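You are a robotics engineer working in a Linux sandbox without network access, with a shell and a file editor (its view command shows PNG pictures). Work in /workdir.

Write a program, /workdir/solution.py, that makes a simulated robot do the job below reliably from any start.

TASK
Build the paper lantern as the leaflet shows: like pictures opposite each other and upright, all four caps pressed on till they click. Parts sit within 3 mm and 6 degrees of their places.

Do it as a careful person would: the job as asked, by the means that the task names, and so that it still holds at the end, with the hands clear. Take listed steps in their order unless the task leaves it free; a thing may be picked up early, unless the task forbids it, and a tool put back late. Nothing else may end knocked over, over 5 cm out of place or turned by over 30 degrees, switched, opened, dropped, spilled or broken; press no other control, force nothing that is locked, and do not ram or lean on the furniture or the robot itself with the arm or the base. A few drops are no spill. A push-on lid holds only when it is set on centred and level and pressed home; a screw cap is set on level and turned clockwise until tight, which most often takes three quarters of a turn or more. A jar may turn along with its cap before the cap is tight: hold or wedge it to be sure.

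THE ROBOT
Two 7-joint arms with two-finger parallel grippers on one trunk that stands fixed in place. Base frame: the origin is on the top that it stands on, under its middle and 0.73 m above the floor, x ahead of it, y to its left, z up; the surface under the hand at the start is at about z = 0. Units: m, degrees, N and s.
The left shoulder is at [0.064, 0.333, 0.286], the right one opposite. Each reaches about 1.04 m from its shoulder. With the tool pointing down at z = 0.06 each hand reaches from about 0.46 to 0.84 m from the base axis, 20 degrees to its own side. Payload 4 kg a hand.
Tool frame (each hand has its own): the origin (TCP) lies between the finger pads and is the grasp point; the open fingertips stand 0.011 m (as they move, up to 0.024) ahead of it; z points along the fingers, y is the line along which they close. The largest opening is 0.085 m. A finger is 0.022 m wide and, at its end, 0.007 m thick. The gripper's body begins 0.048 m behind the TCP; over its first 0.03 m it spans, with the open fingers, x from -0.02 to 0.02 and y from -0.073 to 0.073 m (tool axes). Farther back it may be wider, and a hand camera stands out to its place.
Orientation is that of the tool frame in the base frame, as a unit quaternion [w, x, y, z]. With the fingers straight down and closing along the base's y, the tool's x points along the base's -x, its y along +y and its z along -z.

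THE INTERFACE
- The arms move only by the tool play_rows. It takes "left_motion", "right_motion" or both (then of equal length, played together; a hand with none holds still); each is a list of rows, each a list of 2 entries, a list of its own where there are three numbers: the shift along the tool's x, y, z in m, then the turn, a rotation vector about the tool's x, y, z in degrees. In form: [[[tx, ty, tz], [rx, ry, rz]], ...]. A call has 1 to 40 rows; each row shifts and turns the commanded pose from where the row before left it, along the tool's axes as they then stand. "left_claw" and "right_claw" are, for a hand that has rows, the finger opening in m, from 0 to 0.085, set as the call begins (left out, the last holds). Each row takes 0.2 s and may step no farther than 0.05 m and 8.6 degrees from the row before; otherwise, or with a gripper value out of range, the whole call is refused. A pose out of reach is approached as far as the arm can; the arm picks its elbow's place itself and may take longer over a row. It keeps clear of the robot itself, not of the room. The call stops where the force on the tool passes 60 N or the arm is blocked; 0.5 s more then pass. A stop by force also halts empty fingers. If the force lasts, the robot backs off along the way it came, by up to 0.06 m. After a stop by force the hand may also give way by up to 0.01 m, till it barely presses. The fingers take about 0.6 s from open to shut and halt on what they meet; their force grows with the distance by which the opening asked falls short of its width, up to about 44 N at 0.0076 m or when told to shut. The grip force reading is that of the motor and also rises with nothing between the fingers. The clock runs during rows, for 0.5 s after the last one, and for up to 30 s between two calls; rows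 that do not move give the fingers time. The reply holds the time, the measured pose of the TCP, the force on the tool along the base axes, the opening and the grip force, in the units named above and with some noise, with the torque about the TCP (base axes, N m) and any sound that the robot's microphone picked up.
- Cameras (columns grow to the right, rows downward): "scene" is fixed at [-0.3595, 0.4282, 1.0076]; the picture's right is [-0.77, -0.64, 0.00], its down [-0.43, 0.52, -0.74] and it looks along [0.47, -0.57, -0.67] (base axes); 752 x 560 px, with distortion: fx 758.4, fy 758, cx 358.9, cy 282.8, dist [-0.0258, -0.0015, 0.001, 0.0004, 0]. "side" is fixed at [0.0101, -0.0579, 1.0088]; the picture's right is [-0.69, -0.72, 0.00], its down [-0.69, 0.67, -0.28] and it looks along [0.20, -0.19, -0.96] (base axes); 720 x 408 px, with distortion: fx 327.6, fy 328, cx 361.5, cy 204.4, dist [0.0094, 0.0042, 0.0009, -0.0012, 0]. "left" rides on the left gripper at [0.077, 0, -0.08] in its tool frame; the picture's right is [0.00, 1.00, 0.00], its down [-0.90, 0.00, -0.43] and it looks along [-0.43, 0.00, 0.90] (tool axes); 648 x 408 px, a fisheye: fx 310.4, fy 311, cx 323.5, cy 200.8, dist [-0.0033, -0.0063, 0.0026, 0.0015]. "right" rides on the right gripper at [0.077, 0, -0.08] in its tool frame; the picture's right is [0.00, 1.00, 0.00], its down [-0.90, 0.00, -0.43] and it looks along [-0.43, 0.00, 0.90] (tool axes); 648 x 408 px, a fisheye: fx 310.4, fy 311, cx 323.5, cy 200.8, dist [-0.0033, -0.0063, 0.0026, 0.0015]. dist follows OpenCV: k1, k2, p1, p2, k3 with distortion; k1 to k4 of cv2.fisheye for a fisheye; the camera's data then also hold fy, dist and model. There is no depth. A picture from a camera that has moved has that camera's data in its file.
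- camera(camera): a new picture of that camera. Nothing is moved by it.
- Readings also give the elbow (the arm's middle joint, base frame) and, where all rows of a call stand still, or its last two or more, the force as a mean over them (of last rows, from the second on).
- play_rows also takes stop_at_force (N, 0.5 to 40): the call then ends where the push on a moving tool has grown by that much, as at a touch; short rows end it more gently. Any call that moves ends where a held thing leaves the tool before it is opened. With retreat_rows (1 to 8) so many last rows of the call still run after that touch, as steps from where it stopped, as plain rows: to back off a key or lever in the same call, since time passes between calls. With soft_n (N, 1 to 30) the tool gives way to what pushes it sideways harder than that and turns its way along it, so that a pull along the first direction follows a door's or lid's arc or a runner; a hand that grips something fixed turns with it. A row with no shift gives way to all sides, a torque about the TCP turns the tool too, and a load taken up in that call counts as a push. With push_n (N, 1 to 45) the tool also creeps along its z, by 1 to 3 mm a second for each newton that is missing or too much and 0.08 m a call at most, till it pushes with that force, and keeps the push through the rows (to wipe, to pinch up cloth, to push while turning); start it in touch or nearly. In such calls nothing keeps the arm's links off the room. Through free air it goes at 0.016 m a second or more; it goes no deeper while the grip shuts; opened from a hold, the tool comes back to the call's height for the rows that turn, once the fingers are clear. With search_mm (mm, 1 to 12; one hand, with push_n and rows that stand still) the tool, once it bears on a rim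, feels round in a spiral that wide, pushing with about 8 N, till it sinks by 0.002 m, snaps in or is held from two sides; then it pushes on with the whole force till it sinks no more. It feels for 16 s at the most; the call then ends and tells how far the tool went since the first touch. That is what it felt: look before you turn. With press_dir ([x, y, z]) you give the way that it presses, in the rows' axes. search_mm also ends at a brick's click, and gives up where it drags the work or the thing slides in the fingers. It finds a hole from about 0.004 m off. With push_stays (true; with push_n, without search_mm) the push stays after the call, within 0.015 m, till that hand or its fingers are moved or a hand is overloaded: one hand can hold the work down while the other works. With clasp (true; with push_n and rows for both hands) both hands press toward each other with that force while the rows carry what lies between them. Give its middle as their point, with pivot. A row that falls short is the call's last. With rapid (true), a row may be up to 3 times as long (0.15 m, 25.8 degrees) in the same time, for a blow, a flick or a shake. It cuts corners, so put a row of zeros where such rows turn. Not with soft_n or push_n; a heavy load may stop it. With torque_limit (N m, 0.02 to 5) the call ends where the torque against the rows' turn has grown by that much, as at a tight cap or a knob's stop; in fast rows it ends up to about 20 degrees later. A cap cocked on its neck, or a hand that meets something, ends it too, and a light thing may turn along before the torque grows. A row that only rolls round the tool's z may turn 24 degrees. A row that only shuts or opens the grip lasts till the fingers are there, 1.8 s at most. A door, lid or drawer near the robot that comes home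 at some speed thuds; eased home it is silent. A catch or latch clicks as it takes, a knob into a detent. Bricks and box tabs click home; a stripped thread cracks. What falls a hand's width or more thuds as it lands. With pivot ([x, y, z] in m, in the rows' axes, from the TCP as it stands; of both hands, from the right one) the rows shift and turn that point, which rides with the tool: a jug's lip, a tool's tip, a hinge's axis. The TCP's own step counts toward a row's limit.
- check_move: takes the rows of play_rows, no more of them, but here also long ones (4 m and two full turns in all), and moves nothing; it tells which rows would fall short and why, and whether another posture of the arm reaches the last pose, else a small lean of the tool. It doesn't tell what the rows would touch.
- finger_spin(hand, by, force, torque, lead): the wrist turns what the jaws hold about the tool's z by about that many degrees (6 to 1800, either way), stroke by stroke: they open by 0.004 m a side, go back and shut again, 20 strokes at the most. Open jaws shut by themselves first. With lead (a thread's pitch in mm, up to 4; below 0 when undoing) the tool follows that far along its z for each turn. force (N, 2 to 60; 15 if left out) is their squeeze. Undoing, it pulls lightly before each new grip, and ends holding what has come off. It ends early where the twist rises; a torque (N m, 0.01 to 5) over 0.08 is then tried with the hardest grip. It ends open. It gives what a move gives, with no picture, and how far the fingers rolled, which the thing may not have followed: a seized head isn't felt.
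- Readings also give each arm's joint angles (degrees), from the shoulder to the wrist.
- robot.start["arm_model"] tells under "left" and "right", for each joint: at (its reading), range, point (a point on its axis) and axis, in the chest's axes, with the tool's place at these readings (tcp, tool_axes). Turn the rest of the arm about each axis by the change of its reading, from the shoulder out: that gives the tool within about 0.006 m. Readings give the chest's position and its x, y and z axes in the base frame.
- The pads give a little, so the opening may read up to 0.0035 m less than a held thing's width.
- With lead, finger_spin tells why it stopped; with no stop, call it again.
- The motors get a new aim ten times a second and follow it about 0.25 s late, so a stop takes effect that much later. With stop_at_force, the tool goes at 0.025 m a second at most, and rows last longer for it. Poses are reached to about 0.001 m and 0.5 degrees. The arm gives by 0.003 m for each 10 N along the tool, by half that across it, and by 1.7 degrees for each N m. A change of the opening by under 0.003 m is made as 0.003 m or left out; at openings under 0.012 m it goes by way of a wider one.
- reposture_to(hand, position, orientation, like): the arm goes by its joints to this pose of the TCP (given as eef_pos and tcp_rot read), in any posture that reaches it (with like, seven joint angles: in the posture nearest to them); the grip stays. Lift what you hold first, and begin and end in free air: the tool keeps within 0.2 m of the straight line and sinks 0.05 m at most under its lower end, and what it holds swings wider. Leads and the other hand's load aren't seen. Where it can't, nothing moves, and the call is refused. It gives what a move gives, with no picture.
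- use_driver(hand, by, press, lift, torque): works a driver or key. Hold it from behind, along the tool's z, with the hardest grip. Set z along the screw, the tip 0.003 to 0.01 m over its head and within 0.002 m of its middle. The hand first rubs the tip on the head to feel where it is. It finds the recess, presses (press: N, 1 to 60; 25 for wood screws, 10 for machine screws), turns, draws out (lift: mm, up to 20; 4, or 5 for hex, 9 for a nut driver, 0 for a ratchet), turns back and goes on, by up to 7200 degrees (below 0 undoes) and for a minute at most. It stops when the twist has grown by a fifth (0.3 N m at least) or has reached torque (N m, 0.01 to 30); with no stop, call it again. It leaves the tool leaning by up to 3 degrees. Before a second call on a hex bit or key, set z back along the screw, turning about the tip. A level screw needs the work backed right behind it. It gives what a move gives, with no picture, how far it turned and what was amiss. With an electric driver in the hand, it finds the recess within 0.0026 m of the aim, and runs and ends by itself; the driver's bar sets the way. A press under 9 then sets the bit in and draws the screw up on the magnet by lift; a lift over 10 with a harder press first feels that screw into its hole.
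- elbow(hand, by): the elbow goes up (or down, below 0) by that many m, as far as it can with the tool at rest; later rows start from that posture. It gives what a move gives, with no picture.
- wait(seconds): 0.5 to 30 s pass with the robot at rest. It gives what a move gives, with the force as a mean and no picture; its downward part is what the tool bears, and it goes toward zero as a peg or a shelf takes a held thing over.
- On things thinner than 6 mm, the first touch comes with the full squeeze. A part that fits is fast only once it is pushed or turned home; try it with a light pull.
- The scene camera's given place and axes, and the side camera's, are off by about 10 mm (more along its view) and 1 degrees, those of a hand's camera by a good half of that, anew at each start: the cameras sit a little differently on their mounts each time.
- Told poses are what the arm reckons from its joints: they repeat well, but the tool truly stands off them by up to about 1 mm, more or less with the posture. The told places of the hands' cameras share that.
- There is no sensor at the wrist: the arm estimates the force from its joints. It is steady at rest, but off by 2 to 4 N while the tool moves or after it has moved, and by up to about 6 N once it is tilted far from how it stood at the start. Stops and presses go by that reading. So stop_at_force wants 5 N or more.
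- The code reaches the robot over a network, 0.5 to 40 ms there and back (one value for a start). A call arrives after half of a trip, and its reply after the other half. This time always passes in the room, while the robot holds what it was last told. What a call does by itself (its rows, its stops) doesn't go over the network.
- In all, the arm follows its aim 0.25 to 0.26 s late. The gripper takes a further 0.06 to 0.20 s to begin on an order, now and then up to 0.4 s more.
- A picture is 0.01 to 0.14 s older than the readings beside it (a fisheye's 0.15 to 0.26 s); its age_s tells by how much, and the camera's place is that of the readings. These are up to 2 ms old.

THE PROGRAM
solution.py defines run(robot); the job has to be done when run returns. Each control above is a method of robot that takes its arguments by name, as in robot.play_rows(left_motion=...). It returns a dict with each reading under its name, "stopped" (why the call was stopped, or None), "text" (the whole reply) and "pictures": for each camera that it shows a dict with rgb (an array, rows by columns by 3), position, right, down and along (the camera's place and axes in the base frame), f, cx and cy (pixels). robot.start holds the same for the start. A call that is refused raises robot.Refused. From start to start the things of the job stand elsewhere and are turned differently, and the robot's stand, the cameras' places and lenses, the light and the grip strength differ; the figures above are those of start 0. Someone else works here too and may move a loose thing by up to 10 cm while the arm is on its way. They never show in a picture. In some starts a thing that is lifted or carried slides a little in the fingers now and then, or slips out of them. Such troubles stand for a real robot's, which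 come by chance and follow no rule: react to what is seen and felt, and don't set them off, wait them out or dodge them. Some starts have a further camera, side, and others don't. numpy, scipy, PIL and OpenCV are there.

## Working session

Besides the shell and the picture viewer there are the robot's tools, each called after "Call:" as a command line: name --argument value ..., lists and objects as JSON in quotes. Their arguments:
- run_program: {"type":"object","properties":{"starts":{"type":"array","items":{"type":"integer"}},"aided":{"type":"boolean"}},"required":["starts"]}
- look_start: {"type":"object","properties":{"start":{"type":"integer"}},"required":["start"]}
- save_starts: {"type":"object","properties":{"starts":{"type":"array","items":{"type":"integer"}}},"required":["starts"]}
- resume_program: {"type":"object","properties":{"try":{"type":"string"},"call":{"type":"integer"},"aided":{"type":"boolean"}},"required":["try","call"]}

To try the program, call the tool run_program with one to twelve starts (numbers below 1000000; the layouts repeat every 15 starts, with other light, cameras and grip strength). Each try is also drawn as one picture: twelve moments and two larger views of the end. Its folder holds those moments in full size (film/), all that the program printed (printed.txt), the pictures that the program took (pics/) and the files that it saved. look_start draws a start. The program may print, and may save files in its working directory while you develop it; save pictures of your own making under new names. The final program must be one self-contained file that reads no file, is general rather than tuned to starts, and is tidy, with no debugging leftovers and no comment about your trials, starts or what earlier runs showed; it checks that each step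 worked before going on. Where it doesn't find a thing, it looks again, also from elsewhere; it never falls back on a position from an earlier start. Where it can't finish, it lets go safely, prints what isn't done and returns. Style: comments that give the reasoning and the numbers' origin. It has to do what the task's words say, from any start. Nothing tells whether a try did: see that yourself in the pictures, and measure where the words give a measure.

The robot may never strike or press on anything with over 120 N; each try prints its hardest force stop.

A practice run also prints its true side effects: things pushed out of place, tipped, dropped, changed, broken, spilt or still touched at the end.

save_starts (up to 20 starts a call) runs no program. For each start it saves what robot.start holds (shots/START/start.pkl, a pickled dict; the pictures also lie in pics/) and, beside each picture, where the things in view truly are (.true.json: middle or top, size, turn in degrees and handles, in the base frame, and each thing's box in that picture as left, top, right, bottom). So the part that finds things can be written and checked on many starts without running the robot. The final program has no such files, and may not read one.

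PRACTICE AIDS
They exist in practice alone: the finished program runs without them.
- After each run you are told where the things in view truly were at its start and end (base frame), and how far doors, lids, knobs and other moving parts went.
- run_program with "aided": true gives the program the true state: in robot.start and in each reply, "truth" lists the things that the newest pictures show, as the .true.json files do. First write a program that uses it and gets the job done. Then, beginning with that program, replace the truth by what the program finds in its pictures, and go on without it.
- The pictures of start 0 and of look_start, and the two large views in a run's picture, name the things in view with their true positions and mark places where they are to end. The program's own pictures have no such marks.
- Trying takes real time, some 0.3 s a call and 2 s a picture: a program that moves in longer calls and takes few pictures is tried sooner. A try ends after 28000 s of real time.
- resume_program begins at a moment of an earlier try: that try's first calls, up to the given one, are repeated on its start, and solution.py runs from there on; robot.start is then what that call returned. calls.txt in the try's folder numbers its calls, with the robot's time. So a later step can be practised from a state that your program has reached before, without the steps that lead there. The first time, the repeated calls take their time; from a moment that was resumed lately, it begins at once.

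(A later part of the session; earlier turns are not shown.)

```bash
cd /workdir && cat src/30_vision.py
```

```text
# ----------------------------------------------------------------------------------------- seeing

# Every picture sets its own exposure and white balance, so colours are taken relative to the blue
# table in the same picture, as logarithms: lightness, warmth (red over blue) and greenness.
# Each range is (starts, full, full, ends) and was read off pictures under many lights.
ANY = (-99, -98, 98, 99)
COLOURS = {
    'table': ((-1.6, -1.2, 0.3, 0.5), (-0.45, -0.3, 0.18, 0.32), (-0.12, -0.07, 0.07, 0.12)),
    'brown': ((-99, -98, -0.45, -0.25), (0.3, 0.48, 0.92, 1.06), (-0.25, -0.18, 0.0, 0.04)),
    'hole': ((-99, -98, -1.35, -1.0), ANY, ANY),
    'orange': ((-1.8, -1.4, 0.05, 0.25), (0.88, 1.04, 1.6, 1.9), (-0.16, -0.1, 0.03, 0.08)),
    'wood': ((-1.2, -0.7, 98, 99), (0.3, 0.45, 1.1, 1.3), (-0.045, -0.01, 0.16, 0.22)),
    'white': ((-0.35, 0.05, 98, 99), (0.18, 0.3, 0.62, 0.74), (-0.12, -0.07, 0.08, 0.13)),
    'toadstool': ((-2.5, -2.0, 0.1, 0.4), (0.9, 1.15, 98, 99), (-99, -98, -0.25, -0.13)),
    'flame': ((-1.5, -1.0, 98, 99), (0.7, 1.0, 98, 99), ANY),
    'fir': ((-2.8, -2.3, -0.1, 0.2), (-0.4, -0.2, 0.7, 0.9), (0.12, 0.22, 98, 99)),
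}
SHADING = (0.03, 0.08)      # change of brightness from pixel to pixel that is above the grain, and that is an edge
COARSE = 4          # masks are worked out on every fourth pixel


def sample(image, pixels):
    """Values of an image at fractional pixels (rows, columns, 2). Masks are kept in bytes and read 0 to 1."""
    values = cv2.remap(image, pixels.astype(np.float32), None, cv2.INTER_LINEAR, borderMode=cv2.BORDER_CONSTANT)
    return values / np.float32(255) if image.dtype == np.uint8 else values


class View:
    """One picture of a hand's fisheye camera.

    told is where the arm reckons the camera to be; the hand's mount error comes on top of that.
    robot_balls are the parts of the robot that may stand in the picture.
    """

    def __init__(self, picture, hand, robot_balls):
        self.hand, self.robot_balls, self.rgb = hand, robot_balls, picture['rgb']
        self.told = shift(*picture['position'])
        self.told[:3, :3] = Rotation.from_matrix(
            np.array([picture['right'], picture['down'], picture['along']]).T).as_matrix()
        self.focus = np.array([picture['f'], picture['fy']])
        self.centre = np.array([picture['cx'], picture['cy']])
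        self.bend = np.r_[np.array(picture['dist'])[::-1], 1]
        rows, columns = self.rgb.shape[:2]
        self.grid = np.stack(np.meshgrid(np.arange(0, columns, COARSE), np.arange(0, rows, COARSE)), -1) + 1.5
        self.grid_local = np.float32(self.rays(self.grid).reshape(-1, 3) @ self.pose[:3, :3])
        self.clear = self.not_robot()
        smooth = cv2.GaussianBlur(self.rgb.astype(np.float32), (0, 0), 0.7) + 4      # 4 tames the grain in the dark
        blue = np.where(self.clear > 127, smooth[..., 2] - smooth[..., 0], 0)
        table = blue > max(0.6 * np.percentile(blue, 98), 6)
        self.useful = table.mean() > 0.015
        self.image = smooth / (np.median(smooth[table], 0) if self.useful else np.float32((110, 136, 154)))
        self.masks = {}

    @property
    def pose(self):
        return self.told @ self.hand.mount

    @property
    def eye(self):
        return place_of(self.pose)

    def pixels(self, points):
        local = (points - self.eye) @ self.pose[:3, :3]
        side = np.hypot(local[..., 0], local[..., 1]) + 1e-12
        angle = np.minimum(np.arctan2(side, local[..., 2]), 1.5)
        return local[..., :2] * (angle * np.polyval(self.bend, angle ** 2) / side)[..., None] * self.focus + self.centre

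    def rays(self, pixels):
        flat = (pixels - self.centre) / self.focus
        angle = bent = length(flat)
        for _ in range(4):
            angle = bent / np.polyval(self.bend, angle ** 2)
        local = np.concatenate([unit(flat) * np.sin(angle)[..., None], np.cos(angle)[..., None]], -1)
        return local @ self.pose[:3, :3].T

    @property
    def grid_rays(self):
        return self.grid_local @ np.float32(self.pose[:3, :3].T)

    def enlarge(self, coarse):
        mask = cv2.resize(np.uint8(coarse.reshape(self.grid.shape[:2]) * 255), None, fx=COARSE, fy=COARSE)
        return mask[:len(self.rgb), :self.rgb.shape[1]]

    def not_robot(self):
        """Mask of where the picture shows the room: not the robot, and not the black rim round the lens."""
        toward = self.robot_balls[:, :3] - self.eye
        reach = (toward ** 2).sum(1) - (self.robot_balls[:, 3] + self.hand.doubt) ** 2
        hidden = (self.grid_rays @ np.float32(toward[reach > 0]).T > np.sqrt(reach[reach > 0])).any(-1)
        return self.enlarge(~hidden & (length(self.grid - self.centre).ravel() < 0.97 * self.centre[0]))

    def colour(self, name):
        """Mask of the pixels that have a colour, or one of a tuple of colours."""
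        if isinstance(name, tuple) and name not in self.masks:
            self.masks[name] = np.max([self.colour(one) for one in name], 0)
        if name not in self.masks:
            red, green, blue = np.moveaxis(np.log(self.image), -1, 0)
            features = (red + green + blue) / 3, red - blue, green - (red + blue) / 2
            mask = np.prod([np.interp(f, span, (0, 1, 1, 0)) for f, span in zip(features, COLOURS[name])], 0)
            if name == 'brown':         # its shaded sides are too dark to show much hue
                mask = np.maximum(mask, np.interp(features[0], (-1.6, -1.2), (1, 0))
                                  * np.interp(features[1], (0.2, 0.35), (0, 1)))
            self.masks[name] = np.uint8(mask * 255)
        return self.masks[name]

    def unexplained(self, things, table=None):
        """Mask of where the picture shows neither the robot nor one of these things, nor what is off the table."""
        shown = cast(self.eye, self.grid_rays, things)[1] < 0
        if table is not None:
            shown &= cast(self.eye, self.grid_rays, [table])[1] >= 0
        return np.minimum(self.clear, cv2.erode(self.enlarge(shown), np.ones((5, 5))))

    def sees(self, points, things):
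        """Whether points on the surface of these things are in sight."""
        toward = points - self.eye
        free = cast(self.eye, unit(toward), things)[0] > length(toward) - 0.002
        return free & (sample(self.clear, self.pixels(points)[None])[0] > 0.9)


def pieces_of(things):
    return [(thing, solid) for thing in things for solid in thing.solids]


def cast(eye, rays, things):
    """For each ray: how far off the first solid is, and its number in pieces_of (-1 for none)."""
    depth, first = np.full(len(rays), np.inf), np.full(len(rays), -1)
    for number, (thing, solid) in enumerate(pieces_of(things)):
        toward = place_of(thing.pose @ solid.frame) - eye
        reach = toward @ toward - solid.half @ solid.half
        near = np.flatnonzero(rays @ toward > (np.sqrt(reach) if reach > 0 else -np.inf))
        if len(near):
            normals = solid.faces[:, :3] @ thing.pose[:3, :3].T
            outside = normals @ (eye - thing.place) + solid.faces[:, 3]
            closing = rays[near] @ normals.T
            crossing = -outside / np.where(closing == 0, 1e-12, closing)
            enters = np.where(closing < 0, crossing, -np.inf).max(1)
            leaves = np.where(closing >= 0, crossing, np.inf).min(1)
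            hit = (0 < enters) & (enters < np.minimum(leaves, depth[near]))
            depth[near[hit]], first[near[hit]] = enters[hit], number
    return depth, first


def outline(view, group, things, spacing=3.0):
    """Points on the outlines of a group of things where the picture should change colour.

    Gives the points, the outward normals in the picture and the colours within and without. A cap that
    has strayed may lie on the crown or the base, from which only its shading sets it off.
    """
    pieces, eye = pieces_of(things), view.eye
    points, normals, numbers = [], [], []
    for number, (thing, solid) in enumerate(pieces):
        if thing not in group or solid.colour == 'flame':
            continue
        corners = carry(thing.pose, solid.points)
        ahead = unit(unit(corners - eye).mean(0))
        depth = (corners - eye) @ ahead
        if depth.min() < 0.005:
            continue
        across = unit(np.cross(ahead, view.pose[:3, 0]))
        flat = (corners - eye) @ np.array([np.cross(across, ahead), across]).T / depth[:, None]
        ring = corners[ConvexHull(flat, qhull_options='QJ').vertices]
        sides = np.roll(ring, -1, 0) - ring
        marks = np.r_[0, np.cumsum(length(view.pixels(ring + sides) - view.pixels(ring)) + 1e-9)]
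        at = np.interp(np.arange(spacing / 2, marks[-1], spacing), marks, np.arange(len(marks)))
        side = at.astype(int)
        along = ring[side] + sides[side] * (at - side)[:, None]
        tangent = unit(view.pixels(along + 1e-4 * unit(sides[side])) - view.pixels(along))
        points.append(along)
        normals.append(np.c_[tangent[:, 1], -tangent[:, 0]])
        numbers.append(np.full(len(along), number))
    if not points:
        return np.zeros((0, 3)), np.zeros((0, 2)), np.zeros((2, 0), str)
    points, normals, numbers = np.vstack(points), np.vstack(normals), np.concatenate(numbers)
    probes = view.pixels(points) + normals * np.array([-0.7, 1.0, 3.0])[:, None, None]
    depth, first = (a.reshape(3, -1) for a in cast(eye, view.rays(probes).reshape(-1, 3), things))
    colours = np.array([solid.colour for _, solid in pieces] + ['table'])
    distance = length(points - eye)
    shown = (first[0] == numbers) & (depth[1:] > distance - 0.004).all(0) & (sample(view.clear, probes) > 0.9).all(0)
    owners = np.array([thing for thing, _ in pieces] + [None])
    shaded = np.array([thing.kind == 'cap' and thing.strayed for thing, _ in pieces])[numbers]
    shown &= ((colours[first[1:]] != colours[numbers]) | shaded & (owners[first[1:]] != owners[numbers])).all(0)
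    return points[shown], normals[shown], colours[np.array([numbers, first[2]])[:, shown]]


def edges(view, points, normals, colours, reach):
    """Across each outline point: offsets in pixels, and how much each looks like the edge.

    An edge is a peak of the colour gradient at which the colour within gives way to the one without.
    """
    steps = np.arange(-reach - 3, reach + 3.1, 0.5)
    lines = view.pixels(points)[:, None] + steps[:, None] * normals[:, None]
    profile, (own, other) = sample(view.image, lines), np.zeros((2,) + lines.shape[:2])
    for masks, names in zip((own, other), colours):
        for name in np.unique(names):
            masks[names == name] = sample(view.colour(name), lines[names == name])
    slope = length(np.roll(profile, -1, 1) - np.roll(profile, 1, 1))
    before, after = np.roll(slope, 1, 1), np.roll(slope, -1, 1)
    peak = (slope > before) & (slope >= after)
    offsets = steps + 0.25 * (before - after) / np.where(peak, before + after - 2 * slope, -1)

    def within(mask):
        return np.maximum(np.roll(mask, 3, 1), np.roll(mask, 5, 1))

    change = within(own - other) - np.minimum(np.roll(own - other, -3, 1), np.roll(own - other, -5, 1))
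    strength = np.clip(change, 0, 1) * (0.35 + 0.65 * within(own)) * slope / (slope + 0.05)
    shading = np.interp(slope / (length(profile) + 0.1), SHADING, (0, 0.6)) * within(own)
    strength = peak * np.where(np.equal(*colours)[:, None], shading, strength)
    return offsets[:, 6:-6], (strength * (sample(view.clear, lines) > 0.9))[:, 6:-6]


def filling(views, group, things):
    """Of the pixels in which a group of things should show, the share that has their colours, and their number."""
    owners, right, total = np.array([thing for thing, _ in pieces_of(things)]), 0.0, 0.0
    for view in views:
        near = np.flatnonzero(cast(view.eye, view.grid_rays, group)[1] >= 0)
        shown = owners[cast(view.eye, view.grid_rays[near], things)[1]]
        for thing in set(group) & set(shown):
            pixels = view.grid.reshape(1, -1, 2)[:, near[shown == thing]]
            clear = sample(view.clear, pixels)
            right, total = right + (clear * sample(view.colour(thing.shades), pixels)).sum(), total + clear.sum()
    return right / max(total, 1), total * COARSE ** 2


def sensitivity(view, points, normals, frame):
    """Pixels that each point moves along its normal per shift and turn (radians) of a frame."""
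    here = view.pixels(points)
    push = np.stack([((view.pixels(points + 1e-5 * axis) - here) * normals).sum(1) / 1e-5
                     for axis in frame[:3, :3].T], 1)
    return np.c_[push, np.cross(carry(inverse(frame), points), push)]


# How far things may be off, along and about the axes of a frame.
FLAT = (0.01, 0.01, 0, 0, 0, 6)         # on the table
FREE = (0.01, 0.01, 0.01, 8, 8, 8)      # lying on other things
STEADY = (0.002, 0.002, 0, 0, 0, 1)     # on the table, and seen before
MOUNT = (0.006, 0.006, 0.01, 1, 1, 1)   # a hand's camera, by the robot's description
BLUR = 0.5      # pixels by which an edge may seem to lie too far out or in
WORTH = 0.3     # of one outline point, against an error of one pixel: neighbours share their errors
FEW = 6         # so many outline points tell as much as no evidence
SPECK = 400     # so few pixels of a thing tell nothing about it


class Guess:
    """Things that move together and may be off by spread; the frame's axes are the table's unless given.

    A fit leaves here how many points of their outline are in sight, and the share that met an edge.
    """

    def __init__(self, things, spread=FLAT, frame=None):
        self.things, self.spread = things, spread
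        self.local = inverse(things[0].pose) @ (shift(*things[0].middle) if frame is None else frame)
        self.points, self.share = 0, 0.0

    @property
    def frame(self):
        return self.things[0].pose @ self.local


def fit(views, guesses, things, reach=8, hands=()):
    """Moves the guessed things until their outlines lie on the edges in the pictures.

    Edges are sought within reach pixels. The mounts of the cameras of hands are fitted too, and so
    is the width that blur adds to each outline, which would else pass for nearness.
    Gives the first guess back.
    """
    spreads = np.array([guess.spread for guess in guesses] + [MOUNT] * len(hands), float)
    spreads = np.c_[spreads[:, :3], np.radians(spreads[:, 3:]), np.full(len(spreads), BLUR)]
    total = np.zeros(spreads.shape)
    for reach in (reach, max(3, reach // 2), 3):
        found = []
        for view, (number, guess) in itertools.product(views, enumerate(guesses)):
            points, normals, colours = outline(view, guess.things, things)
            if len(points):
                moves = np.zeros((len(points),) + spreads.shape)
                moves[:, number, :6], moves[:, number, 6] = sensitivity(view, points, normals, guess.frame), 1
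                if view.hand in hands:
                    moves[:, len(guesses) + hands.index(view.hand), :6] = -sensitivity(view, points, normals, view.pose)
                found.append(((moves * spreads).reshape(len(points), -1), *edges(view, points, normals, colours, reach),
                              np.full(len(points), number)))
        if not found:
            return guesses[0]
        moves, offsets, strength, numbers = (np.concatenate(column) for column in zip(*found))
        step, each = np.zeros(spreads.size), np.arange(len(moves))
        for width in np.repeat(np.geomspace(reach / 1.5, 0.7, 6), 2):
            weights = strength / (1 + ((offsets - (moves @ step)[:, None]) / width) ** 2) ** 2
            best = weights.argmax(1)
            weight = weights[each, best] * WORTH
            step = np.linalg.solve(moves.T @ (moves * weight[:, None]) + np.eye(len(step)),
                                   moves.T @ (weight * offsets[each, best]) - total.ravel())
        total[:, :6] += step.reshape(spreads.shape)[:, :6]
        changes = step.reshape(spreads.shape) * spreads
        for guess, change in zip(guesses, changes):
            move_group(guess.things, guess.frame @ nudge(change) @ inverse(guess.local))
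        for hand, change in zip(hands, changes[len(guesses):]):
            hand.mount = hand.mount @ nudge(change)
    met = ((strength > 0.2) & (np.abs(offsets - (moves @ step)[:, None]) < 1.3)).any(1)
    for number, guess in enumerate(guesses):
        guess.points = (numbers == number).sum()
        guess.share = met[numbers == number].sum() / max(1, guess.points)
    return guesses[0]


def agreement(views, guess, things):
    """How well a fitted guess agrees with the pictures, from 0 to 1.

    A thing in its true place reaches 0.55 or more. Where little of its outline stands out, its
    colour has to speak alone.
    """
    share = (guess.share * guess.points + 0.8 * FEW) / (guess.points + FEW)
    return share * filling(views, guess.things, things)[0]


def best_fit(views, group, things, ways, frame=None, bonus=0.1, enough=0.8):
    """Fits a group in several ways, keeps the best and gives its agreement.

    A way is a start pose for the group's first thing, a spread and a reach. The first way is the
    likeliest: it is kept if it agrees well enough, or unless another agrees better by bonus.
    """
    results = []
    for start, spread, reach in ways:
        move_group(group, start)
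        guess = fit(views, [Guess(group, spread, frame)], things, reach)
        results.append((agreement(views, guess, things), group[0].pose))
        if results[0][0] > enough:
            break
    score, pose = max(results, key=lambda result: result[0] + bonus * (result is results[0]))
    move_group(group, pose)
    return score


class Map:
    """Pictures laid onto level planes, to search for things whose place is not known."""

    def __init__(self, views, known, middle, radius, cell=0.004, table=None):
        self.views, self.cell, self.layers = [view for view in views if view.useful], cell, {}
        self.open = [view.unexplained(known, table) for view in self.views]
        steps = np.arange(-radius, radius + cell / 2, cell)
        self.places = np.stack(np.meshgrid(middle[0] + steps, middle[1] + steps), -1)

    def layer(self, colour, height):
        """Share of the views that show this colour at each cell; near views count more."""
        if (colour, height) not in self.layers:
            points = np.dstack([self.places, np.full(self.places.shape[:2], height)])
            seen, total = (0.02 if colour == 'table' else 0.0), 0.025        # hidden cells are most likely table
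            for view, mask in zip(self.views, self.open):
                pixels = view.pixels(points)
                weight = sample(mask, pixels) * (0.4 / length(points - view.eye)) ** 3
                seen, total = seen + weight * sample(view.colour(colour), pixels), total + weight
            self.layers[colour, height] = (np.zeros(points.shape[:2]) + seen / total).astype(np.float32)
        return self.layers[colour, height]

    def table(self):
        """The table as a thing: the smallest rectangle round the largest patch that was seen to have its colour."""
        _, patches, sizes, _ = cv2.connectedComponentsWithStats(np.uint8(self.layer(('table',), 0.0) > 0.7))
        patch = self.places[patches == 1 + sizes[1:, cv2.CC_STAT_AREA].argmax()]
        middle, size, yaw = cv2.minAreaRect(np.float32(patch))
        return Thing('table', on_table(*middle, yaw), solids=[block((*size, FILM), (0, 0, -FILM), 'table')])

    def bare_spots(self):
        """Places with only table within 0.07 m, those nearest to the middle of the map first."""
        size = 2 * round(0.07 / self.cell) + 1
        spots = self.places[cv2.blur(self.layer('table', 0.0), (size, size)) > 0.7]
        return spots[np.argsort(length(spots - self.places.mean((0, 1))))]

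    def candidates(self, group, count):
        """Best poses for a group of things that is modelled at the origin, with their scores.

        A cut through a solid has the solid's colour from every side, so cuts at a few heights
        make the pattern; a band of table round it tells a thing from a part of a larger one.
        """
        pieces = [(thing, solid) for thing, solid in pieces_of(group) if solid.colour != 'flame' and not solid.mark]
        corners = [carry(thing.pose, solid.points) for thing, solid in pieces]
        size = int(length(np.vstack(corners)[:, :2]).max() / self.cell) + 8
        fine = np.stack(np.meshgrid(*[(np.arange(-3 * size - 1, 3 * size + 2)) * self.cell / 3] * 2), -1)
        cuts = {}
        for colour in {solid.colour for _, solid in pieces}:
            heights = np.concatenate([c[:, 2] for c, (_, solid) in zip(corners, pieces) if solid.colour == colour])
            for share in (0.3, 0.8) if np.ptp(heights) > 0.04 else (0.7,):
                height = round(heights.min() + share * np.ptp(heights), 3)
                points = np.dstack([fine, np.full(fine.shape[:2], height)])
                cuts[colour, height] = np.any([solid.holds(carry(inverse(thing.pose), points))
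                                               for thing, solid in pieces if solid.colour == colour], 0)
        footprint = np.zeros(fine.shape[:2], np.uint8)
        for c in corners:
            if c[:, 2].min() < 0.005:
                cv2.fillConvexPoly(footprint, cv2.convexHull(np.int32(c[:, :2] * 3 / self.cell + 3 * size + 1.5)), 1)
        away = cv2.distanceTransform(1 - footprint, cv2.DIST_L2, 5) / 3
        cuts['table', 0.0] = (away > 1.5) & (away < 5)
        yaws = np.arange(0, PERIODS.get(group[0].kind, 1), np.degrees(1.5 / size))
        best, best_yaw = np.zeros(self.places.shape[:2]), np.zeros(self.places.shape[:2])
        for yaw in yaws:
            spin, score = cv2.getRotationMatrix2D((3 * size + 1,) * 2, -yaw, 1), 1
            for key, cut in cuts.items():
                pattern = cv2.resize(cv2.warpAffine(np.float32(cut), spin, cut.shape), (2 * size + 1,) * 2,
                                     interpolation=cv2.INTER_AREA)
                match = cv2.matchTemplate(np.pad(self.layer(*key), size), pattern / pattern.sum(), cv2.TM_CCORR)
                score = score * np.maximum(match, 0) ** (2 if key[0] == 'table' else 1)
            best_yaw[score > best] = yaw
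            best = np.maximum(best, score)
        found = []
        for _ in range(count):
            at = np.unravel_index(best.argmax(), best.shape)
            found.append((on_table(*self.places[at], best_yaw[at]), best[at] ** (1 / len(cuts))))
            best[length(self.places - self.places[at]) < max(0.018, 0.3 * size * self.cell)] = 0
        return found

    def landings(self, thing, things, top, count=3):
        """Likeliest poses of a thing that fell, on the table or on other things, below the height top.

        Chance poses are let down and scored by the colour that they take in, less that round them.
        Every other one passes through the model to the table, or it would hardly find a tight place.
        The best of each attitude are varied by less and less; colour alone can't tell which is right.
        """
        chance, core, cell = np.random.default_rng(0), thing.core(), self.cell
        hull = np.vstack([solid.points[::1 + 2 * solid.round] for solid in thing.solids] + [core])
        halo = core[chance.integers(len(core), size=800)] + 0.02 * unit(chance.normal(size=(800, 3)))
        halo = halo[gaps_to([Thing(thing.kind, np.eye(4))], halo, 0, table=False) > 0.008][:len(core)]
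        shades = tuple(shade for shade in thing.shades if shade != 'hole')
        volume = np.dstack([self.layer(shades, height) for height in np.arange(cell / 2, top, cell)])
        eye = np.r_[self.places.mean((0, 1)), 50.0]
        downward = unit(np.c_[self.places.reshape(-1, 2), np.zeros(volume[..., 0].size)] - eye)
        ground = np.maximum(0, eye[2] + cast(eye, downward, things)[0] * downward[:, 2]).reshape(volume.shape[:2])

        def cells(points):
            at = np.int32((points - np.r_[self.places[0, 0] - cell / 2, 0]) / cell)[..., (1, 0, 2)]
            return tuple(np.moveaxis(np.clip(at, 0, np.array(volume.shape) - 1), -1, 0))

        def rate(turns, places, borne):
            points = (np.vstack([hull, halo]) - core.mean(0)) @ np.swapaxes(turns.as_matrix(), 1, 2)
            points[..., :2] += places[:, None]
            heights = (borne[:, None] * ground[cells(points)[:2]] - points[..., 2])[:, :len(hull)].max(1)
            points[..., 2] += heights[:, None]
            shown = volume[cells(points[:, len(hull) - len(core):])]
            return heights, shown[:, :len(core)].mean(1) - 0.5 * shown[:, len(core):].mean(1)

        volume *= np.arange(cell / 2, top, cell) > ground[..., None]
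        found = []
        for _ in range(count):
            weights = cv2.blur(volume.max(2), (3, 3)).clip(0).ravel().astype(float) ** 6 + 1e-12
            seeds = self.places.reshape(-1, 2)[chance.choice(weights.size, 3000, p=weights / weights.sum())]
            turns = Rotation.from_quat(chance.normal(size=(len(seeds), 4)))
            turns = Rotation.from_matrix([flattened(m) if n % 3 else m for n, m in enumerate(turns.as_matrix())])
            places = seeds - turns.apply(core[chance.integers(len(core), size=len(seeds))] - core.mean(0))[:, :2]
            borne, best = np.arange(len(seeds)) % 2, None
            for spread in (0, *np.geomspace(1, 0.15, 6)):
                if spread:
                    parents = np.concatenate(best).repeat(30)
                    noise = chance.normal(size=(len(parents), 5)) * (0.008, 0.008, 0.1, 0.1, 0.2) * spread
                    noise[::30] = 0
                    turns = Rotation.from_rotvec(noise[:, 2:]) * turns[parents]
                    places, borne = places[parents] + noise[:, :2], borne[parents]
                heights, scores = rate(turns, places, borne)
                order = np.argsort(-scores)
                attitudes = (np.abs(turns.as_matrix()[:, 2]).argmax(1) + 3 * borne)[order]
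                best = [order[attitudes == attitude][:15] for attitude in dict.fromkeys(attitudes)]
            middles = []
            for n, *_ in best:
                middle = np.r_[places[n], heights[n]]
                if scores[n] >= 0.7 * scores.max() and all(length(middle - other) > 0.015 for other in middles):
                    middles.append(middle)
                    found.append(nudge(np.r_[middle, turns[n].as_rotvec()]) @ shift(*-core.mean(0)))
            volume[length(self.places - places[order[0]]) < 0.6 * np.ptp(core, axis=0).max() + 0.01] = 0
        return found
```

```bash
cd /workdir && cat src/50_hands.py; cat /tmp/fv.py
```

```text
# ----------------------------------------------------------------------------------------- moving

STILL = [[0, 0, 0], [0, 0, 0]]
FULLY_OPEN = 0.085
CAMERA = (0.077, 0, -0.08)      # in the tool frame


def spaced(poses, pace, twist=8.0):
    """Poses along a path, evenly spaced at no more than pace and twist, without its start."""
    steps = np.array([step_between(a, b) for a, b in zip(poses, poses[1:])])
    effort = np.maximum(length(steps[:, :3]) / pace, np.degrees(length(steps[:, 3:])) / twist) + 1e-9
    marks = np.r_[0, np.cumsum(effort)]
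    at = np.interp(np.linspace(0, marks[-1], int(marks[-1]) + 2)[1:], marks, np.arange(len(marks)))
    whole = np.minimum(at.astype(int), len(steps) - 1)
    return [poses[i] @ nudge(steps[i] * share) for i, share in zip(whole, at - whole)]


def rows_through(poses):
    steps = [step_between(a, b) for a, b in zip(poses, poses[1:])]
    return [[step[:3].tolist(), np.degrees(step[3:]).tolist()] for step in steps]


class Hand:
    """One arm with its gripper and camera."""

    def __init__(self, cell, side):
        self.cell, self.side = cell, side
        self.arm = Arm(cell.robot.start['arm_model'][side], np.array(cell.robot.start['chest position']))
        self.outward = np.sign(self.arm.foot[1])
        self.mount, self.doubt = np.eye(4), 0.008       # the camera's error, and what may be left of it
        self.held = self.grip = None                    # the thing in the fingers, the tool's pose in its frame
        self.gripped = None                             # the opening at which the fingers shut on it
        self.barred = []                                # tool poses that the arm has failed to take

    def reading(self, name):
        return self.cell.readings[f'{self.side}_{name}']

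    @property
    def tool(self):
        pose = shift(*self.reading('eef_pos'))
        pose[:3, :3] = Rotation.from_quat(np.roll(self.reading('tcp_rot'), -1)).as_matrix()
        return pose

    @property
    def pads(self):
        """The frame in which a held part can slide and turn: y is the closing line, z as steep as can be."""
        pads = self.tool @ shift(z=0.011)
        return pads @ turn('y', np.degrees(np.arctan2(pads[2, 0], pads[2, 2])))

    @property
    def joints(self):
        return np.array(self.reading('joint angles')) * self.arm.signs

    @property
    def other(self):
        return next(hand for hand in self.cell.hands if hand is not self)

    def avoids(self, tool):
        return any(near(tool, barred, 0.008, 12) for barred in self.barred)

    def raised(self, swing, roll=0.0):
        """A posture with the fingers 0.45 m up, well over the leaflet, the tallest thing."""
        return np.array([swing, 5, 0, 75, 0, 100, roll], float)

    @property
    def parked(self):
        return self.raised(75 * self.outward)

    def room(self, without=(), planning=False):
        """This arm's surroundings; for planning ahead, the other arm counts as parked."""
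        things = [thing for thing in self.cell.things if thing is not self.held and thing not in without]
        other = self.other.parked if planning else self.other.joints
        return Room(self.arm, [*things, *self.cell.fences.values(), *self.cell.border], self.other.arm, other)

    def tool_balls(self, opening=None):
        """The hand with what it holds, its fingers both as they stand and at another opening."""
        balls = [hand_balls(gap) for gap in (self.reading('opening'), opening) if gap is not None]
        return np.vstack(balls + ([] if self.held is None else [held_balls(self.held, self.grip)]))

    def balls(self):
        """The whole arm as it stands."""
        own = hand_balls(self.reading('opening'))
        points, radii = self.arm.balls(self.joints, own)
        points[:len(own)] = carry(self.tool, own[:, :3])
        column = np.c_[np.linspace(self.arm.foot, self.arm.shoulder, 9), np.full(9, 0.048)]
        return np.vstack([np.c_[points, radii], column])

    def look(self):
        picture = self.cell.robot.camera(camera=self.side)['pictures'][self.side]
        mast = [np.c_[np.linspace(a, b, 30), np.full(30, radius)] for a, b, radius in Room.MAST]
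        return View(picture, self, np.vstack([self.balls(), self.other.balls(), *mast]))

    # -------------------------------------------------------------------------------- rows

    def command(self, control, **arguments):
        """Makes a call that moves this hand and tells whether it was stopped. A held thing has to be there still."""
        stopped = self.cell.call(control, **arguments)['stopped'] or ''
        if self.held is not None:
            self.held.pose = self.tool @ inverse(self.grip)
            if 'left the tool' in stopped or not self.holds(self.held):
                thing, self.held = self.held, None
                self.cell.lose(thing)
                raise Trouble(f'the {thing.kind} slipped out of the {self.side} hand')
        return bool(stopped)

    def play(self, rows, opening=None, **guards):
        """Plays rows and tells whether they were stopped."""
        claw = {} if opening is None else {f'{self.side}_claw': float(np.clip(opening, 0, FULLY_OPEN))}
        return any(self.command('play_rows', **{f'{self.side}_motion': rows[first:first + 40]}, **claw, **guards)
                   for first in range(0, len(rows), 40))

    def holds(self, thing):
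        """The pads give by up to 3.5 mm, and the motor must be pressing."""
        width = HANDLING[thing.kind].width
        return max(0.0008, width - 0.005) < self.reading('opening') < width + 0.004 and self.reading('grasp_force') > 6

    def set_fingers(self, opening):
        self.play([STILL] * 2, opening)

    def grasp(self, thing, grip):
        """Shuts the fingers on a thing, which then sits midway between them."""
        self.play([STILL] * 4, 0)
        if not self.holds(thing):
            raise Trouble(f'the fingers did not get hold of the {thing.kind}')
        self.held, self.grip, self.gripped, thing.seat = thing, grip, self.reading('opening'), None

    def straight(self, target, pace=0.03):
        if self.play(rows_through([self.tool, *spaced([self.tool, target], pace)])):
            raise Trouble(f'the {self.side} hand was stopped: {self.cell.readings["stopped"]}')

    def settle(self, target):
        """Goes to a pose close by, and takes out what the joints' friction leaves over."""
        for _ in range(4):
            if not near(self.tool, target, 0.00035, 0.25):
                self.straight(target, 0.015)
        if not near(self.tool, target, 0.002, 1.5):
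            raise OutOfReach(f'the {self.side} hand does not come to its place')

    def feel(self, target, force):
        """Goes toward a pose slowly, and tells whether it was stopped by a touch."""
        return self.play(rows_through([self.tool, *spaced([self.tool, target], 0.005)]), stop_at_force=force)

    def creep(self, target, force):
        """Goes down in steps of 1.5 mm, and tells whether it met something.

        The force is read at rest, where it is good to 1 N, so this feels a far lighter touch.
        """
        forces = []
        for row in rows_through([self.tool, *spaced([self.tool, target], 0.0015)]):
            self.play([row, STILL, STILL])
            forces.append(self.reading('contact_force')[2])
            if forces[-1] - np.median(forces) > force:
                return True
        return False

    def can_follow(self, poses):
        """Asks the robot whether it can take the tool through these poses from where it is."""
        poses = [self.tool, *poses]
        reply = self.cell.robot.check_move(**{f'{self.side}_motion': rows_through(poses)})
        return 'every row is in reach' in reply['text']

    # -------------------------------------------------------------------------------- paths

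    def posture(self):
        """The elbow-up posture for the tool's present pose, its roll counted as the wrist stands."""
        q = self.arm.solve(self.tool)
        q[6] = self.joints[6] + wrap(q[6] - self.joints[6])
        return q

    def lift_elbow(self):
        """In rows the arm may let its elbow sink to one side, where the paths leave no room for it."""
        if self.reading('elbow')[2] < self.arm.chain(self.posture())[0][2] - 0.025:
            self.command('elbow', hand=self.side, by=0.4)

    def travel(self, target, opening=None):
        """Takes the tool to a pose along a free path; the fingers open or shut on the way."""
        self.lift_elbow()
        legs = self.room().route(self.posture(), self.arm.solve(target), self.tool_balls(opening), self.held)
        if legs is None or self.avoids(target):
            raise OutOfReach(f'no free path for the {self.side} hand')
        legs[0][0], legs[-1][-1] = self.tool, target
        if not self.can_follow(thinned(np.vstack(legs))):
            raise OutOfReach(f'the {self.side} arm cannot follow its path')
        # The motors lag, so the tool rests for a row between legs rather than cut the corner.
        pace = 0.045 if self.held is None else 0.03
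        rows = [row for leg in legs for row in rows_through([leg[0], *spaced(leg, pace)]) + [STILL]]
        # Within 14 rows the elbow sinks by about 0.15 m at most, which leaves it over the leaflet.
        for stretch in np.array_split(np.array(rows, float), -(-len(rows) // 14)):
            if self.play(stretch.tolist(), opening):
                break
            self.lift_elbow()
        if self.cell.readings['stopped'] or not near(self.tool, target, 0.012, 6):
            self.barred.append(target)
            self.cell.doubted = place_of(self.tool)
            raise Trouble(f'the {self.side} hand did not arrive: {self.cell.readings["stopped"]}')

    def reposture(self, q):
        """Goes by the joints to a raised posture; this undoes the drift of the elbow in rows.

        The tool may leave the straight line by 0.2 m only, so a long swing is made in parts.
        """
        self.rise()
        start = self.raised(*self.posture()[[0, 6]])
        for stop in np.linspace(start, q, int(abs(q[0] - start[0]) // 75) + 2)[1:]:
            tool = self.arm.chain(stop)[2]
            self.command('reposture_to', hand=self.side, position=place_of(tool).tolist(),
                         orientation=np.roll(Rotation.from_matrix(tool[:3, :3]).as_quat(), 1).tolist(),
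                         like=(stop * self.arm.signs).tolist())

    def rise(self):
        """Takes the hand up to where it may move by its joints, as that can sink by 0.05 m."""
        if carry(self.tool, self.tool_balls()[:, :3])[:, 2].min() > 0.33 and lean_of(self.tool) < 35:
            return
        q = self.posture()
        for swing, roll in itertools.product((0, -25, 25), (q[6], 0.7 * q[6])):
            try:
                return self.travel(self.arm.chain(self.raised(np.clip(q[0] + swing, -150, 150), roll))[2])
            except OutOfReach:
                continue
        self.straight(shift(z=max(0.03, 0.37 - self.tool[2, 3])) @ self.tool)

    def park(self):
        if np.abs(self.joints - self.parked).max() > 10:
            try:
                self.reposture(self.parked)
            except OutOfReach:
                self.travel(self.arm.chain(self.parked)[2])

    def go(self, target, opening=None, alone=True):
        """Takes the tool to a pose, by way of a fresh posture if the present one does not serve.

        To work alone, it first has the other arm make room.
        """
        if alone:
            self.other.park()
        if self.held is not None or abs(self.joints[2]) < 45:
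            try:
                return self.travel(target, opening)
            except OutOfReach:
                pass
        q = self.arm.solve(target)
        self.reposture(self.raised(np.clip(q[0] * self.outward, -70, 150) * self.outward, q[6]))
        self.travel(target, opening)

    def aim_at(self, target, distance, opening, slant=0.0, bearing=0.0, roll=None, alone=True):
        """Aims the fingers at a point and tells whether the hand got there. They point straight down
        as nearly as the arm can, or else the camera looks from slant degrees toward bearing.
        """
        grid = np.array([(s, b, r, d) for s in (0, 12, 24, 36, 48) for b in (ROUND if s else [0])
                         for r in ROUND for d in (distance, 1.4 * distance)], float)
        back = np.tile(np.eye(4), (len(grid), 1, 1))
        back[:, 2, 3] = -grid[:, 3]
        poses = shift(*target) @ turn('z', grid[:, 1]) @ turn('y', grid[:, 0]) @ turn('z', grid[:, 2]) @ DOWN @ back
        q = self.arm.solve(poses)
        wished = (turn('z', bearing) @ turn('y', slant))[:3, 2]
        sight = unit(carry(poses, [CAMERA if slant else (0, 0, 0)])[:, 0] - target)
        costs = np.degrees(np.arccos(np.clip(sight @ wished, -1, 1))) + 0.15 * grid[:, 0] + 12 * (grid[:, 3] > distance)
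        costs += 0.03 * np.abs(q[:, 6] - self.joints[6]) if roll is None else 0.4 * np.abs(q[:, 6] - roll)
        costs += np.maximum(0, 10 - self.arm.slack(q))
        poses = poses[np.argsort(costs)]
        for pose in poses[self.room(planning=alone).allows(poses, self.tool_balls(opening), 0.02)][:6]:
            try:
                self.go(pose, opening, alone)
                return True
            except OutOfReach:
                continue
        return False

    def view_of(self, target, distance, slant=0.0, bearing=0.0, roll=None, alone=True):
        """A picture of a point, or None."""
        if self.aim_at(target, distance, FULLY_OPEN if self.held is None else None, slant, bearing, roll, alone):
            return self.steady_look()
        return None

    def view_of_face(self, panel):
        """A picture of either face of a panel that the other hand holds, or None. The hand then withdraws."""
        view = None
        for normal in sorted(np.outer((1, -1), panel.pose[:3, 1]), key=lambda n: n @ (panel.place - self.arm.foot)):
            seen = self.view_of(panel.middle, 0.2, 65, np.degrees(np.arctan2(normal[1], normal[0])), alone=False)
            if seen and abs(unit(seen.eye - panel.middle) @ normal) > 0.4:
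                view = seen
                break
        self.park()
        return view

    def steady_look(self):
        """A picture is up to 0.26 s older than its pose, so the arm first comes to rest."""
        self.play([STILL])
        return self.look()


def thinned(poses, count=30):
    """No more than count poses of a path, its end among them."""
    return list(poses[np.unique(np.linspace(0, len(poses) - 1, count + 1).round().astype(int))[1:]])


import sys; sys.path.insert(0,'/workdir/dev')
from common import *
def faces(runs=('079_start2028','079_start2029','079_start2030','079_start2031','078_start2023')):
  for run in runs:
    S=load(run)
    for n in S:
        s=S[n]; k=s['held'][s['cam']=='left']
        if k is None or s['things'][k][0]!='panel' or 'view_of' not in s['tag']: continue
        v,T=shot(s); p=T[k]
        tr=min([x for x in s['truth'] if ' panel' in x['name']],key=lambda x:length(p.middle-x['centre']))
        if tr['tilt']>2 or abs(unit(v.eye-p.middle)@p.pose[:3,1])<0.3: continue
        yield run,n,v,T,p,shift(*tr['centre'])@turn('z',yaw_of(p.pose))@shift(z=-0.065)
```

```bash
cd /workdir && cat src/40_plans.py
```

```text
# -------------------------------------------------------------------------------- choosing a grip

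class Handling:
    """How one kind of part is held and put in."""

    def __init__(self, width, spots, others, yaws, standoff, sag, push, twins, rests):
        self.width = width          # between the pads
        self.spots = spots          # where the middle of the pads' last 22 mm may lie
        self.others = others        # more such spots, best first, for a part that has strayed
        self.yaws = yaws            # directions in which the fingers may close on it
        self.standoff = standoff    # the hand looks from so far behind the grip, clear of the part
        self.sag = sag              # so far it can slide down in the fingers and still be held
        self.hover = sag + 0.010    # it is lifted so far over what held it, and waits so far over its seat
        self.push = push            # the force that tells that it goes no farther into its seat
        self.twins = [turn('z', yaw) for yaw in twins]      # turns that leave it the same
        self.rests = rests          # attitudes in which it may be set down on the table


def on_axis(*heights):
    return [shift(z=height) for height in heights]


def on_bars(*offsets):
    return [turn('z', yaw) @ shift(x, 0.061, 0.006) for x in offsets for yaw in QUARTERS]


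ROUND = range(0, 360, 30)
STANDING, LYING = np.eye(4), turn('x', 90)
DROPPED = shift(z=0.009)    # leaning fingers may reach below a cap, which is then let go from up to this high
HANDLING = {
    'candle': Handling(0.040, on_axis(0.034), on_axis(0.044, 0.022), ROUND,
                       0.075, 0.018, 8, ROUND, [STANDING, LYING]),
    'post': Handling(0.020, on_axis(0.123), on_axis(0.085, 0.105, 0.065, 0.136, 0.045, 0.026), QUARTERS,
                     0.080, 0.028, 12, [0], [LYING]),
    'panel': Handling(0.005, [shift(x, 0, 0.110) for x in (0, -0.015, 0.015)],
                      [shift(x, 0, z) for z in (0.114, 0.08) for x in (-0.036, 0.036)], (0, 180),
                      0.075, 0.028, 12, (0, 180), []),
    'crown': Handling(0.030, on_bars(0, -0.012, 0.012), on_bars(-0.026, 0.026), (0, 180),
                      0.075, 0.008, 12, QUARTERS, [STANDING]),
    'cap': Handling(0.022, on_axis(0.008), [], ROUND, 0.055, 0.008, 8, ROUND, [DROPPED, DROPPED @ LYING]),
}
STEEPEST = 70       # a hand that leans more sees too little of the seat, and its wrist comes near the table


def twins_of(part):
    """Turns that leave a part the same; a round one may have any yaw."""
    return turn('z', np.arange(0, 360, 2)) if part.solids[0].round else HANDLING[part.kind].twins


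def opening_for(thing):
    """A part that has fallen often lies close to something, so the fingers go down closer to it."""
    return HANDLING[thing.kind].width + (0.009 if thing.strayed else 0.022)


def grips(thing):
    """Tool poses in the thing's frame that grip it as it lies, and how awkward each is.

    The hand may lean about the line that the fingers close along; that keeps the pads flat on the
    part and brings places near the arm's foot or far from it within reach.
    """
    handling, found, costs = HANDLING[thing.kind], [], []
    pad = fingertips(handling.width) - 0.011
    corners = [(x, y, pad + 0.011) for x in (-0.011, 0.011) for y in (-handling.width / 2, handling.width / 2)]
    spots, yaws = [(spot, 0, 0) for spot in handling.spots], handling.yaws
    if thing.strayed:       # it may lie in a tight place, so it gets more choice
        spots += [(spot, 0, 10 + 3 * rank) for rank, spot in enumerate(handling.others)]
        if thing.solids[0].round:
            spots, yaws = spots + [(handling.spots[0], aside, 15) for aside in (-0.005, 0.005)], range(0, 360, 10)
    rest = shift(z=-thing.lowest) @ thing.pose if thing.kind == 'cap' else thing.laid_flat(thing.pose)
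    for (spot, aside, cost), yaw, lean in itertools.product(spots, yaws, range(-180, 180, 15)):
        tool = rest @ spot @ turn('z', yaw) @ DOWN @ turn('y', lean) @ shift(aside, 0, -pad)
        rise = max(0, 0.002 - carry(tool, corners)[:, 2].min())         # fingertips stay off what it rests on
        grip = inverse(rest) @ shift(z=rise) @ tool
        tool = thing.pose @ grip
        if lean_of(tool) < STEEPEST and abs(tool[2, 1]) < 0.85 and rise < 0.0125:
            found.append(grip)
            costs.append(cost + lean_of(tool) + 600 * abs((inverse(spot) @ shift())[0, 3]))
    return np.array(found).reshape(-1, 4, 4), np.array(costs)


def held_balls(thing, grip):
    """A held thing, also as it would hang had it slid, as balls of no size in the tool frame.

    grip is the tool's pose in the thing's frame.
    """
    skin = thing.skin()
    points = carry(inverse(grip), np.vstack([skin, skin[skin[:, 2] < 0.015] - (0, 0, HANDLING[thing.kind].sag)]))
    return np.c_[points, np.zeros(len(points))]


def way_in(tool, handling, rise):
    """The straight moves at a grip or a release: backed off, there, and risen with the part."""
    return np.stack([tool @ shift(z=-handling.standoff), tool @ shift(z=-handling.standoff / 2), tool,
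                     shift(z=rise / 2) @ tool, shift(z=rise) @ tool], -3)


def lift_height(thing):
    """How far a thing has to go straight up to come free of what it stands in."""
    return HANDLING[thing.kind].hover + (0.01 if thing.seat is None else thing.seat.entry)


class Move:
    """One way to bring a thing to a seat: grip is the tool's pose in the thing's frame, twin the
    turn by which the thing ends up in its seat."""

    def __init__(self, hand, thing, grip, seat, twin, cost):
        self.hand, self.thing, self.grip, self.seat, self.twin, self.cost = hand, thing, grip, seat, twin, cost

    @property
    def goal(self):
        return self.seat.pose @ self.twin

    @property
    def landing(self):
        """Where the thing comes to rest when it is let go."""
        return self.goal if self.seat.host else self.thing.laid_flat(self.goal)

    def path(self):
        """The free path of the tool from over the thing to over its seat, or None."""
        room, handling = self.hand.room([self.thing], planning=True), HANDLING[self.thing.kind]
        ends = [shift(z=lift_height(self.thing)) @ self.thing.pose,
                shift(z=self.seat.entry + handling.hover) @ self.goal]
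        balls = np.vstack([hand_balls(handling.width), held_balls(self.thing, self.grip)])
        return room.route(*room.arm.solve(np.array(ends) @ self.grip), balls, self.thing)


def usable_grips(hand, room, thing):
    """The grips that a hand can take, their costs and their joint angles. room must not hold the thing."""
    handling = HANDLING[thing.kind]
    if hand.held is thing:
        return hand.grip[None], np.zeros(1), room.arm.solve(way_in(hand.tool[None], handling, 0)[:, 2:])
    balls = hand_balls(opening_for(thing))
    held, costs = grips(thing)
    picks = way_in(thing.pose @ held, handling, lift_height(thing))
    itself = gaps_to([thing], carry(picks[:, :3], balls[:, :3]), balls[:, 3]).min((1, 2)) > 0.001
    good = itself & room.allows(picks, balls, 0.001).all(1)
    return held[good], costs[good], room.arm.solve(picks[good])


def moves_to(hand, room, thing, usable, seat):
    """The moves by which one hand may bring a thing to a seat, best first.

    Both ends are tested here, the path between them is not.
    """
    handling, arm = HANDLING[thing.kind], room.arm
    held, costs, picks = usable
    tools = (seat.pose @ np.array(handling.twins))[:, None] @ held
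    ends = way_in(tools, handling, seat.entry + handling.hover)
    q = arm.solve(ends)
    slack = np.minimum(arm.slack(q).min(-1), arm.slack(picks).min(-1)) * (lean_of(tools) < STEEPEST)
    travel = np.abs(q[..., -1, :] - picks[:, -1]) @ (0.03, 0, 0, 0, 0.05, 0, 0.04)
    costs = costs + lean_of(tools) + travel + 1.5 * np.maximum(0, 12 - slack)
    order = [np.unravel_index(i, costs.shape) for i in np.argsort(costs, axis=None) if slack.flat[i] > 0]
    balls = hand_balls(handling.width + 0.014)
    for first in range(0, len(order), 20):
        batch = order[first:first + 20]
        for at, clear in zip(batch, room.allows(np.array([ends[at] for at in batch]), balls, 0.001).all(1)):
            if clear and not hand.avoids(tools[at]) and not hand.avoids(thing.pose @ held[at[1]]):
                yield Move(hand, thing, held[at[1]], seat, handling.twins[at[0]], costs[at])


def offers_for(hands, thing, seats):
    """For each seat, the moves by which any hand may bring a thing there, best first."""
    able = [hand for hand in hands if hand.held is thing] or hands
    rooms = [hand.room([thing], planning=True) for hand in able]
    usable = [usable_grips(hand, room, thing) for hand, room in zip(able, rooms)]
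    for seat in seats:
        moves = [moves_to(hand, room, thing, held, seat) for hand, room, held in zip(able, rooms, usable)]
        yield heapq.merge(*moves, key=lambda move: move.cost)


def roundabout(legs):
    """How much longer a path is than one straight up and straight across."""
    places = place_of(np.vstack(legs))
    across = places[-1] - places[0]
    return length(np.diff(places, axis=0)).sum() - length(across[:2]) - abs(across[2])


def best_move(hands, things, seats, patience=12):
    """The move to make next, when any of the things may go to any of the seats; or None.

    All things are paired with seats at once, so that the last ones are still within one arm's
    reach. The hardest pair goes first, while there is most room round the seats. A long way round
    counts against a move, as a part is at risk for as long as it is carried.
    """
    offers = {(row, column): moves for row, thing in enumerate(things)
              for column, moves in enumerate(offers_for(hands, thing, seats))}
    pools, free = {pair: list(itertools.islice(moves, 1)) for pair, moves in offers.items()}, []
    for _ in range(patience):
        best = {pair: min(pool, key=lambda move: move.cost) for pair, pool in pools.items() if pool}
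        costs = np.full((len(things), len(seats)), 1000.0)
        for pair, move in best.items():
            costs[pair] = move.cost
        pairs = [pair for pair in zip(*linear_sum_assignment(costs ** 2)) if pair in best]
        if not pairs:
            break
        pair = max(pairs, key=lambda pair: costs[pair])
        move = best[pair]
        if move in free:
            return move
        if (legs := move.path()) is None:
            pools[pair].remove(move)
        else:
            free.append(move)
            move.cost += 200 * max(0, roundabout(legs) - 0.1)
        pools[pair] += itertools.islice(offers[pair], 1)
    return min(free, key=lambda move: move.cost, default=None)


def pushes_for(hands, thing, table):
    """The pushes over the table that would bring a thing to where it can be gripped, best first."""
    rooms, body, found = [hand.room([thing], planning=True) for hand in hands], carry(thing.pose, thing.core()), []
    least = min(0, gaps_to(rooms[0].things, body, 0, table=False).min()) - 0.002      # it may slide along a wall
    for heading, distance in itertools.product(range(0, 360, 15), (0.04, 0.08)):
        push = distance * turn('z', heading)[:3, 0]
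        there = Thing(thing.kind, shift(*push) @ thing.pose)
        swept = body + np.linspace(0, push, 6)[:, None]
        inside = table.solids[0].half - np.abs(carry(inverse(table.pose), [there.middle])[0])
        if inside[:2].min() > 0.04 and gaps_to(rooms[0].things, swept, 0, table=False).min() > least:
            choice = sum(len(usable_grips(hand, room, there)[0]) for hand, room in zip(hands, rooms))
            found += [(np.log1p(choice) - 15 * distance, push)] * (choice > 0)
    return [push for _, push in sorted(found, key=lambda entry: -entry[0])]


def ways_to_push(hand, thing, push):
    """Stacks of tool poses in which the shut fingertips come down behind a thing, push it and rise; best first."""
    ahead, balls, body = unit(push), hand_balls(0), carry(thing.pose, thing.skin(0.008))
    leans, bearings, rolls = np.array([(lean, bearing, roll) for lean in (0, 15, 30, 45, 60)
                                       for bearing in (ROUND if lean else [0]) for roll in ROUND]).T
    tools = turn('z', bearings) @ turn('y', leans) @ turn('z', rolls) @ DOWN @ shift(z=-fingertips(0))
    centres, radii = carry(tools, balls[:, :3]), balls[:, 3]
    lift = thing.lowest + 0.003 - (centres[..., 2] - radii).min(1)
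    touching = centres[..., 2] - radii + lift[:, None] < body[:, 2].max()
    back = np.where(touching, centres @ ahead + radii, -1).max(1) - ((body - thing.middle) @ ahead).min() + 0.005
    tools[:, :3, 3] += thing.middle * (1, 1, 0) - back[:, None] * ahead + lift[:, None] * (0, 0, 1)
    stops = np.array([shift(*(share * (push + 0.005 * ahead) + (0, 0, up))) for share, up in
                      ((0, 0.05), (0, 0), (0.33, 0), (0.67, 0), (1, 0), (1, 0.05))])
    ways = (stops @ tools[:, None])[np.argsort(leans - 30 * np.abs(tools[:, :3, 1] @ ahead))]      # flat side ahead
    return ways[hand.room([thing], planning=True).allows(ways, balls, 0.001).all(1)]
```

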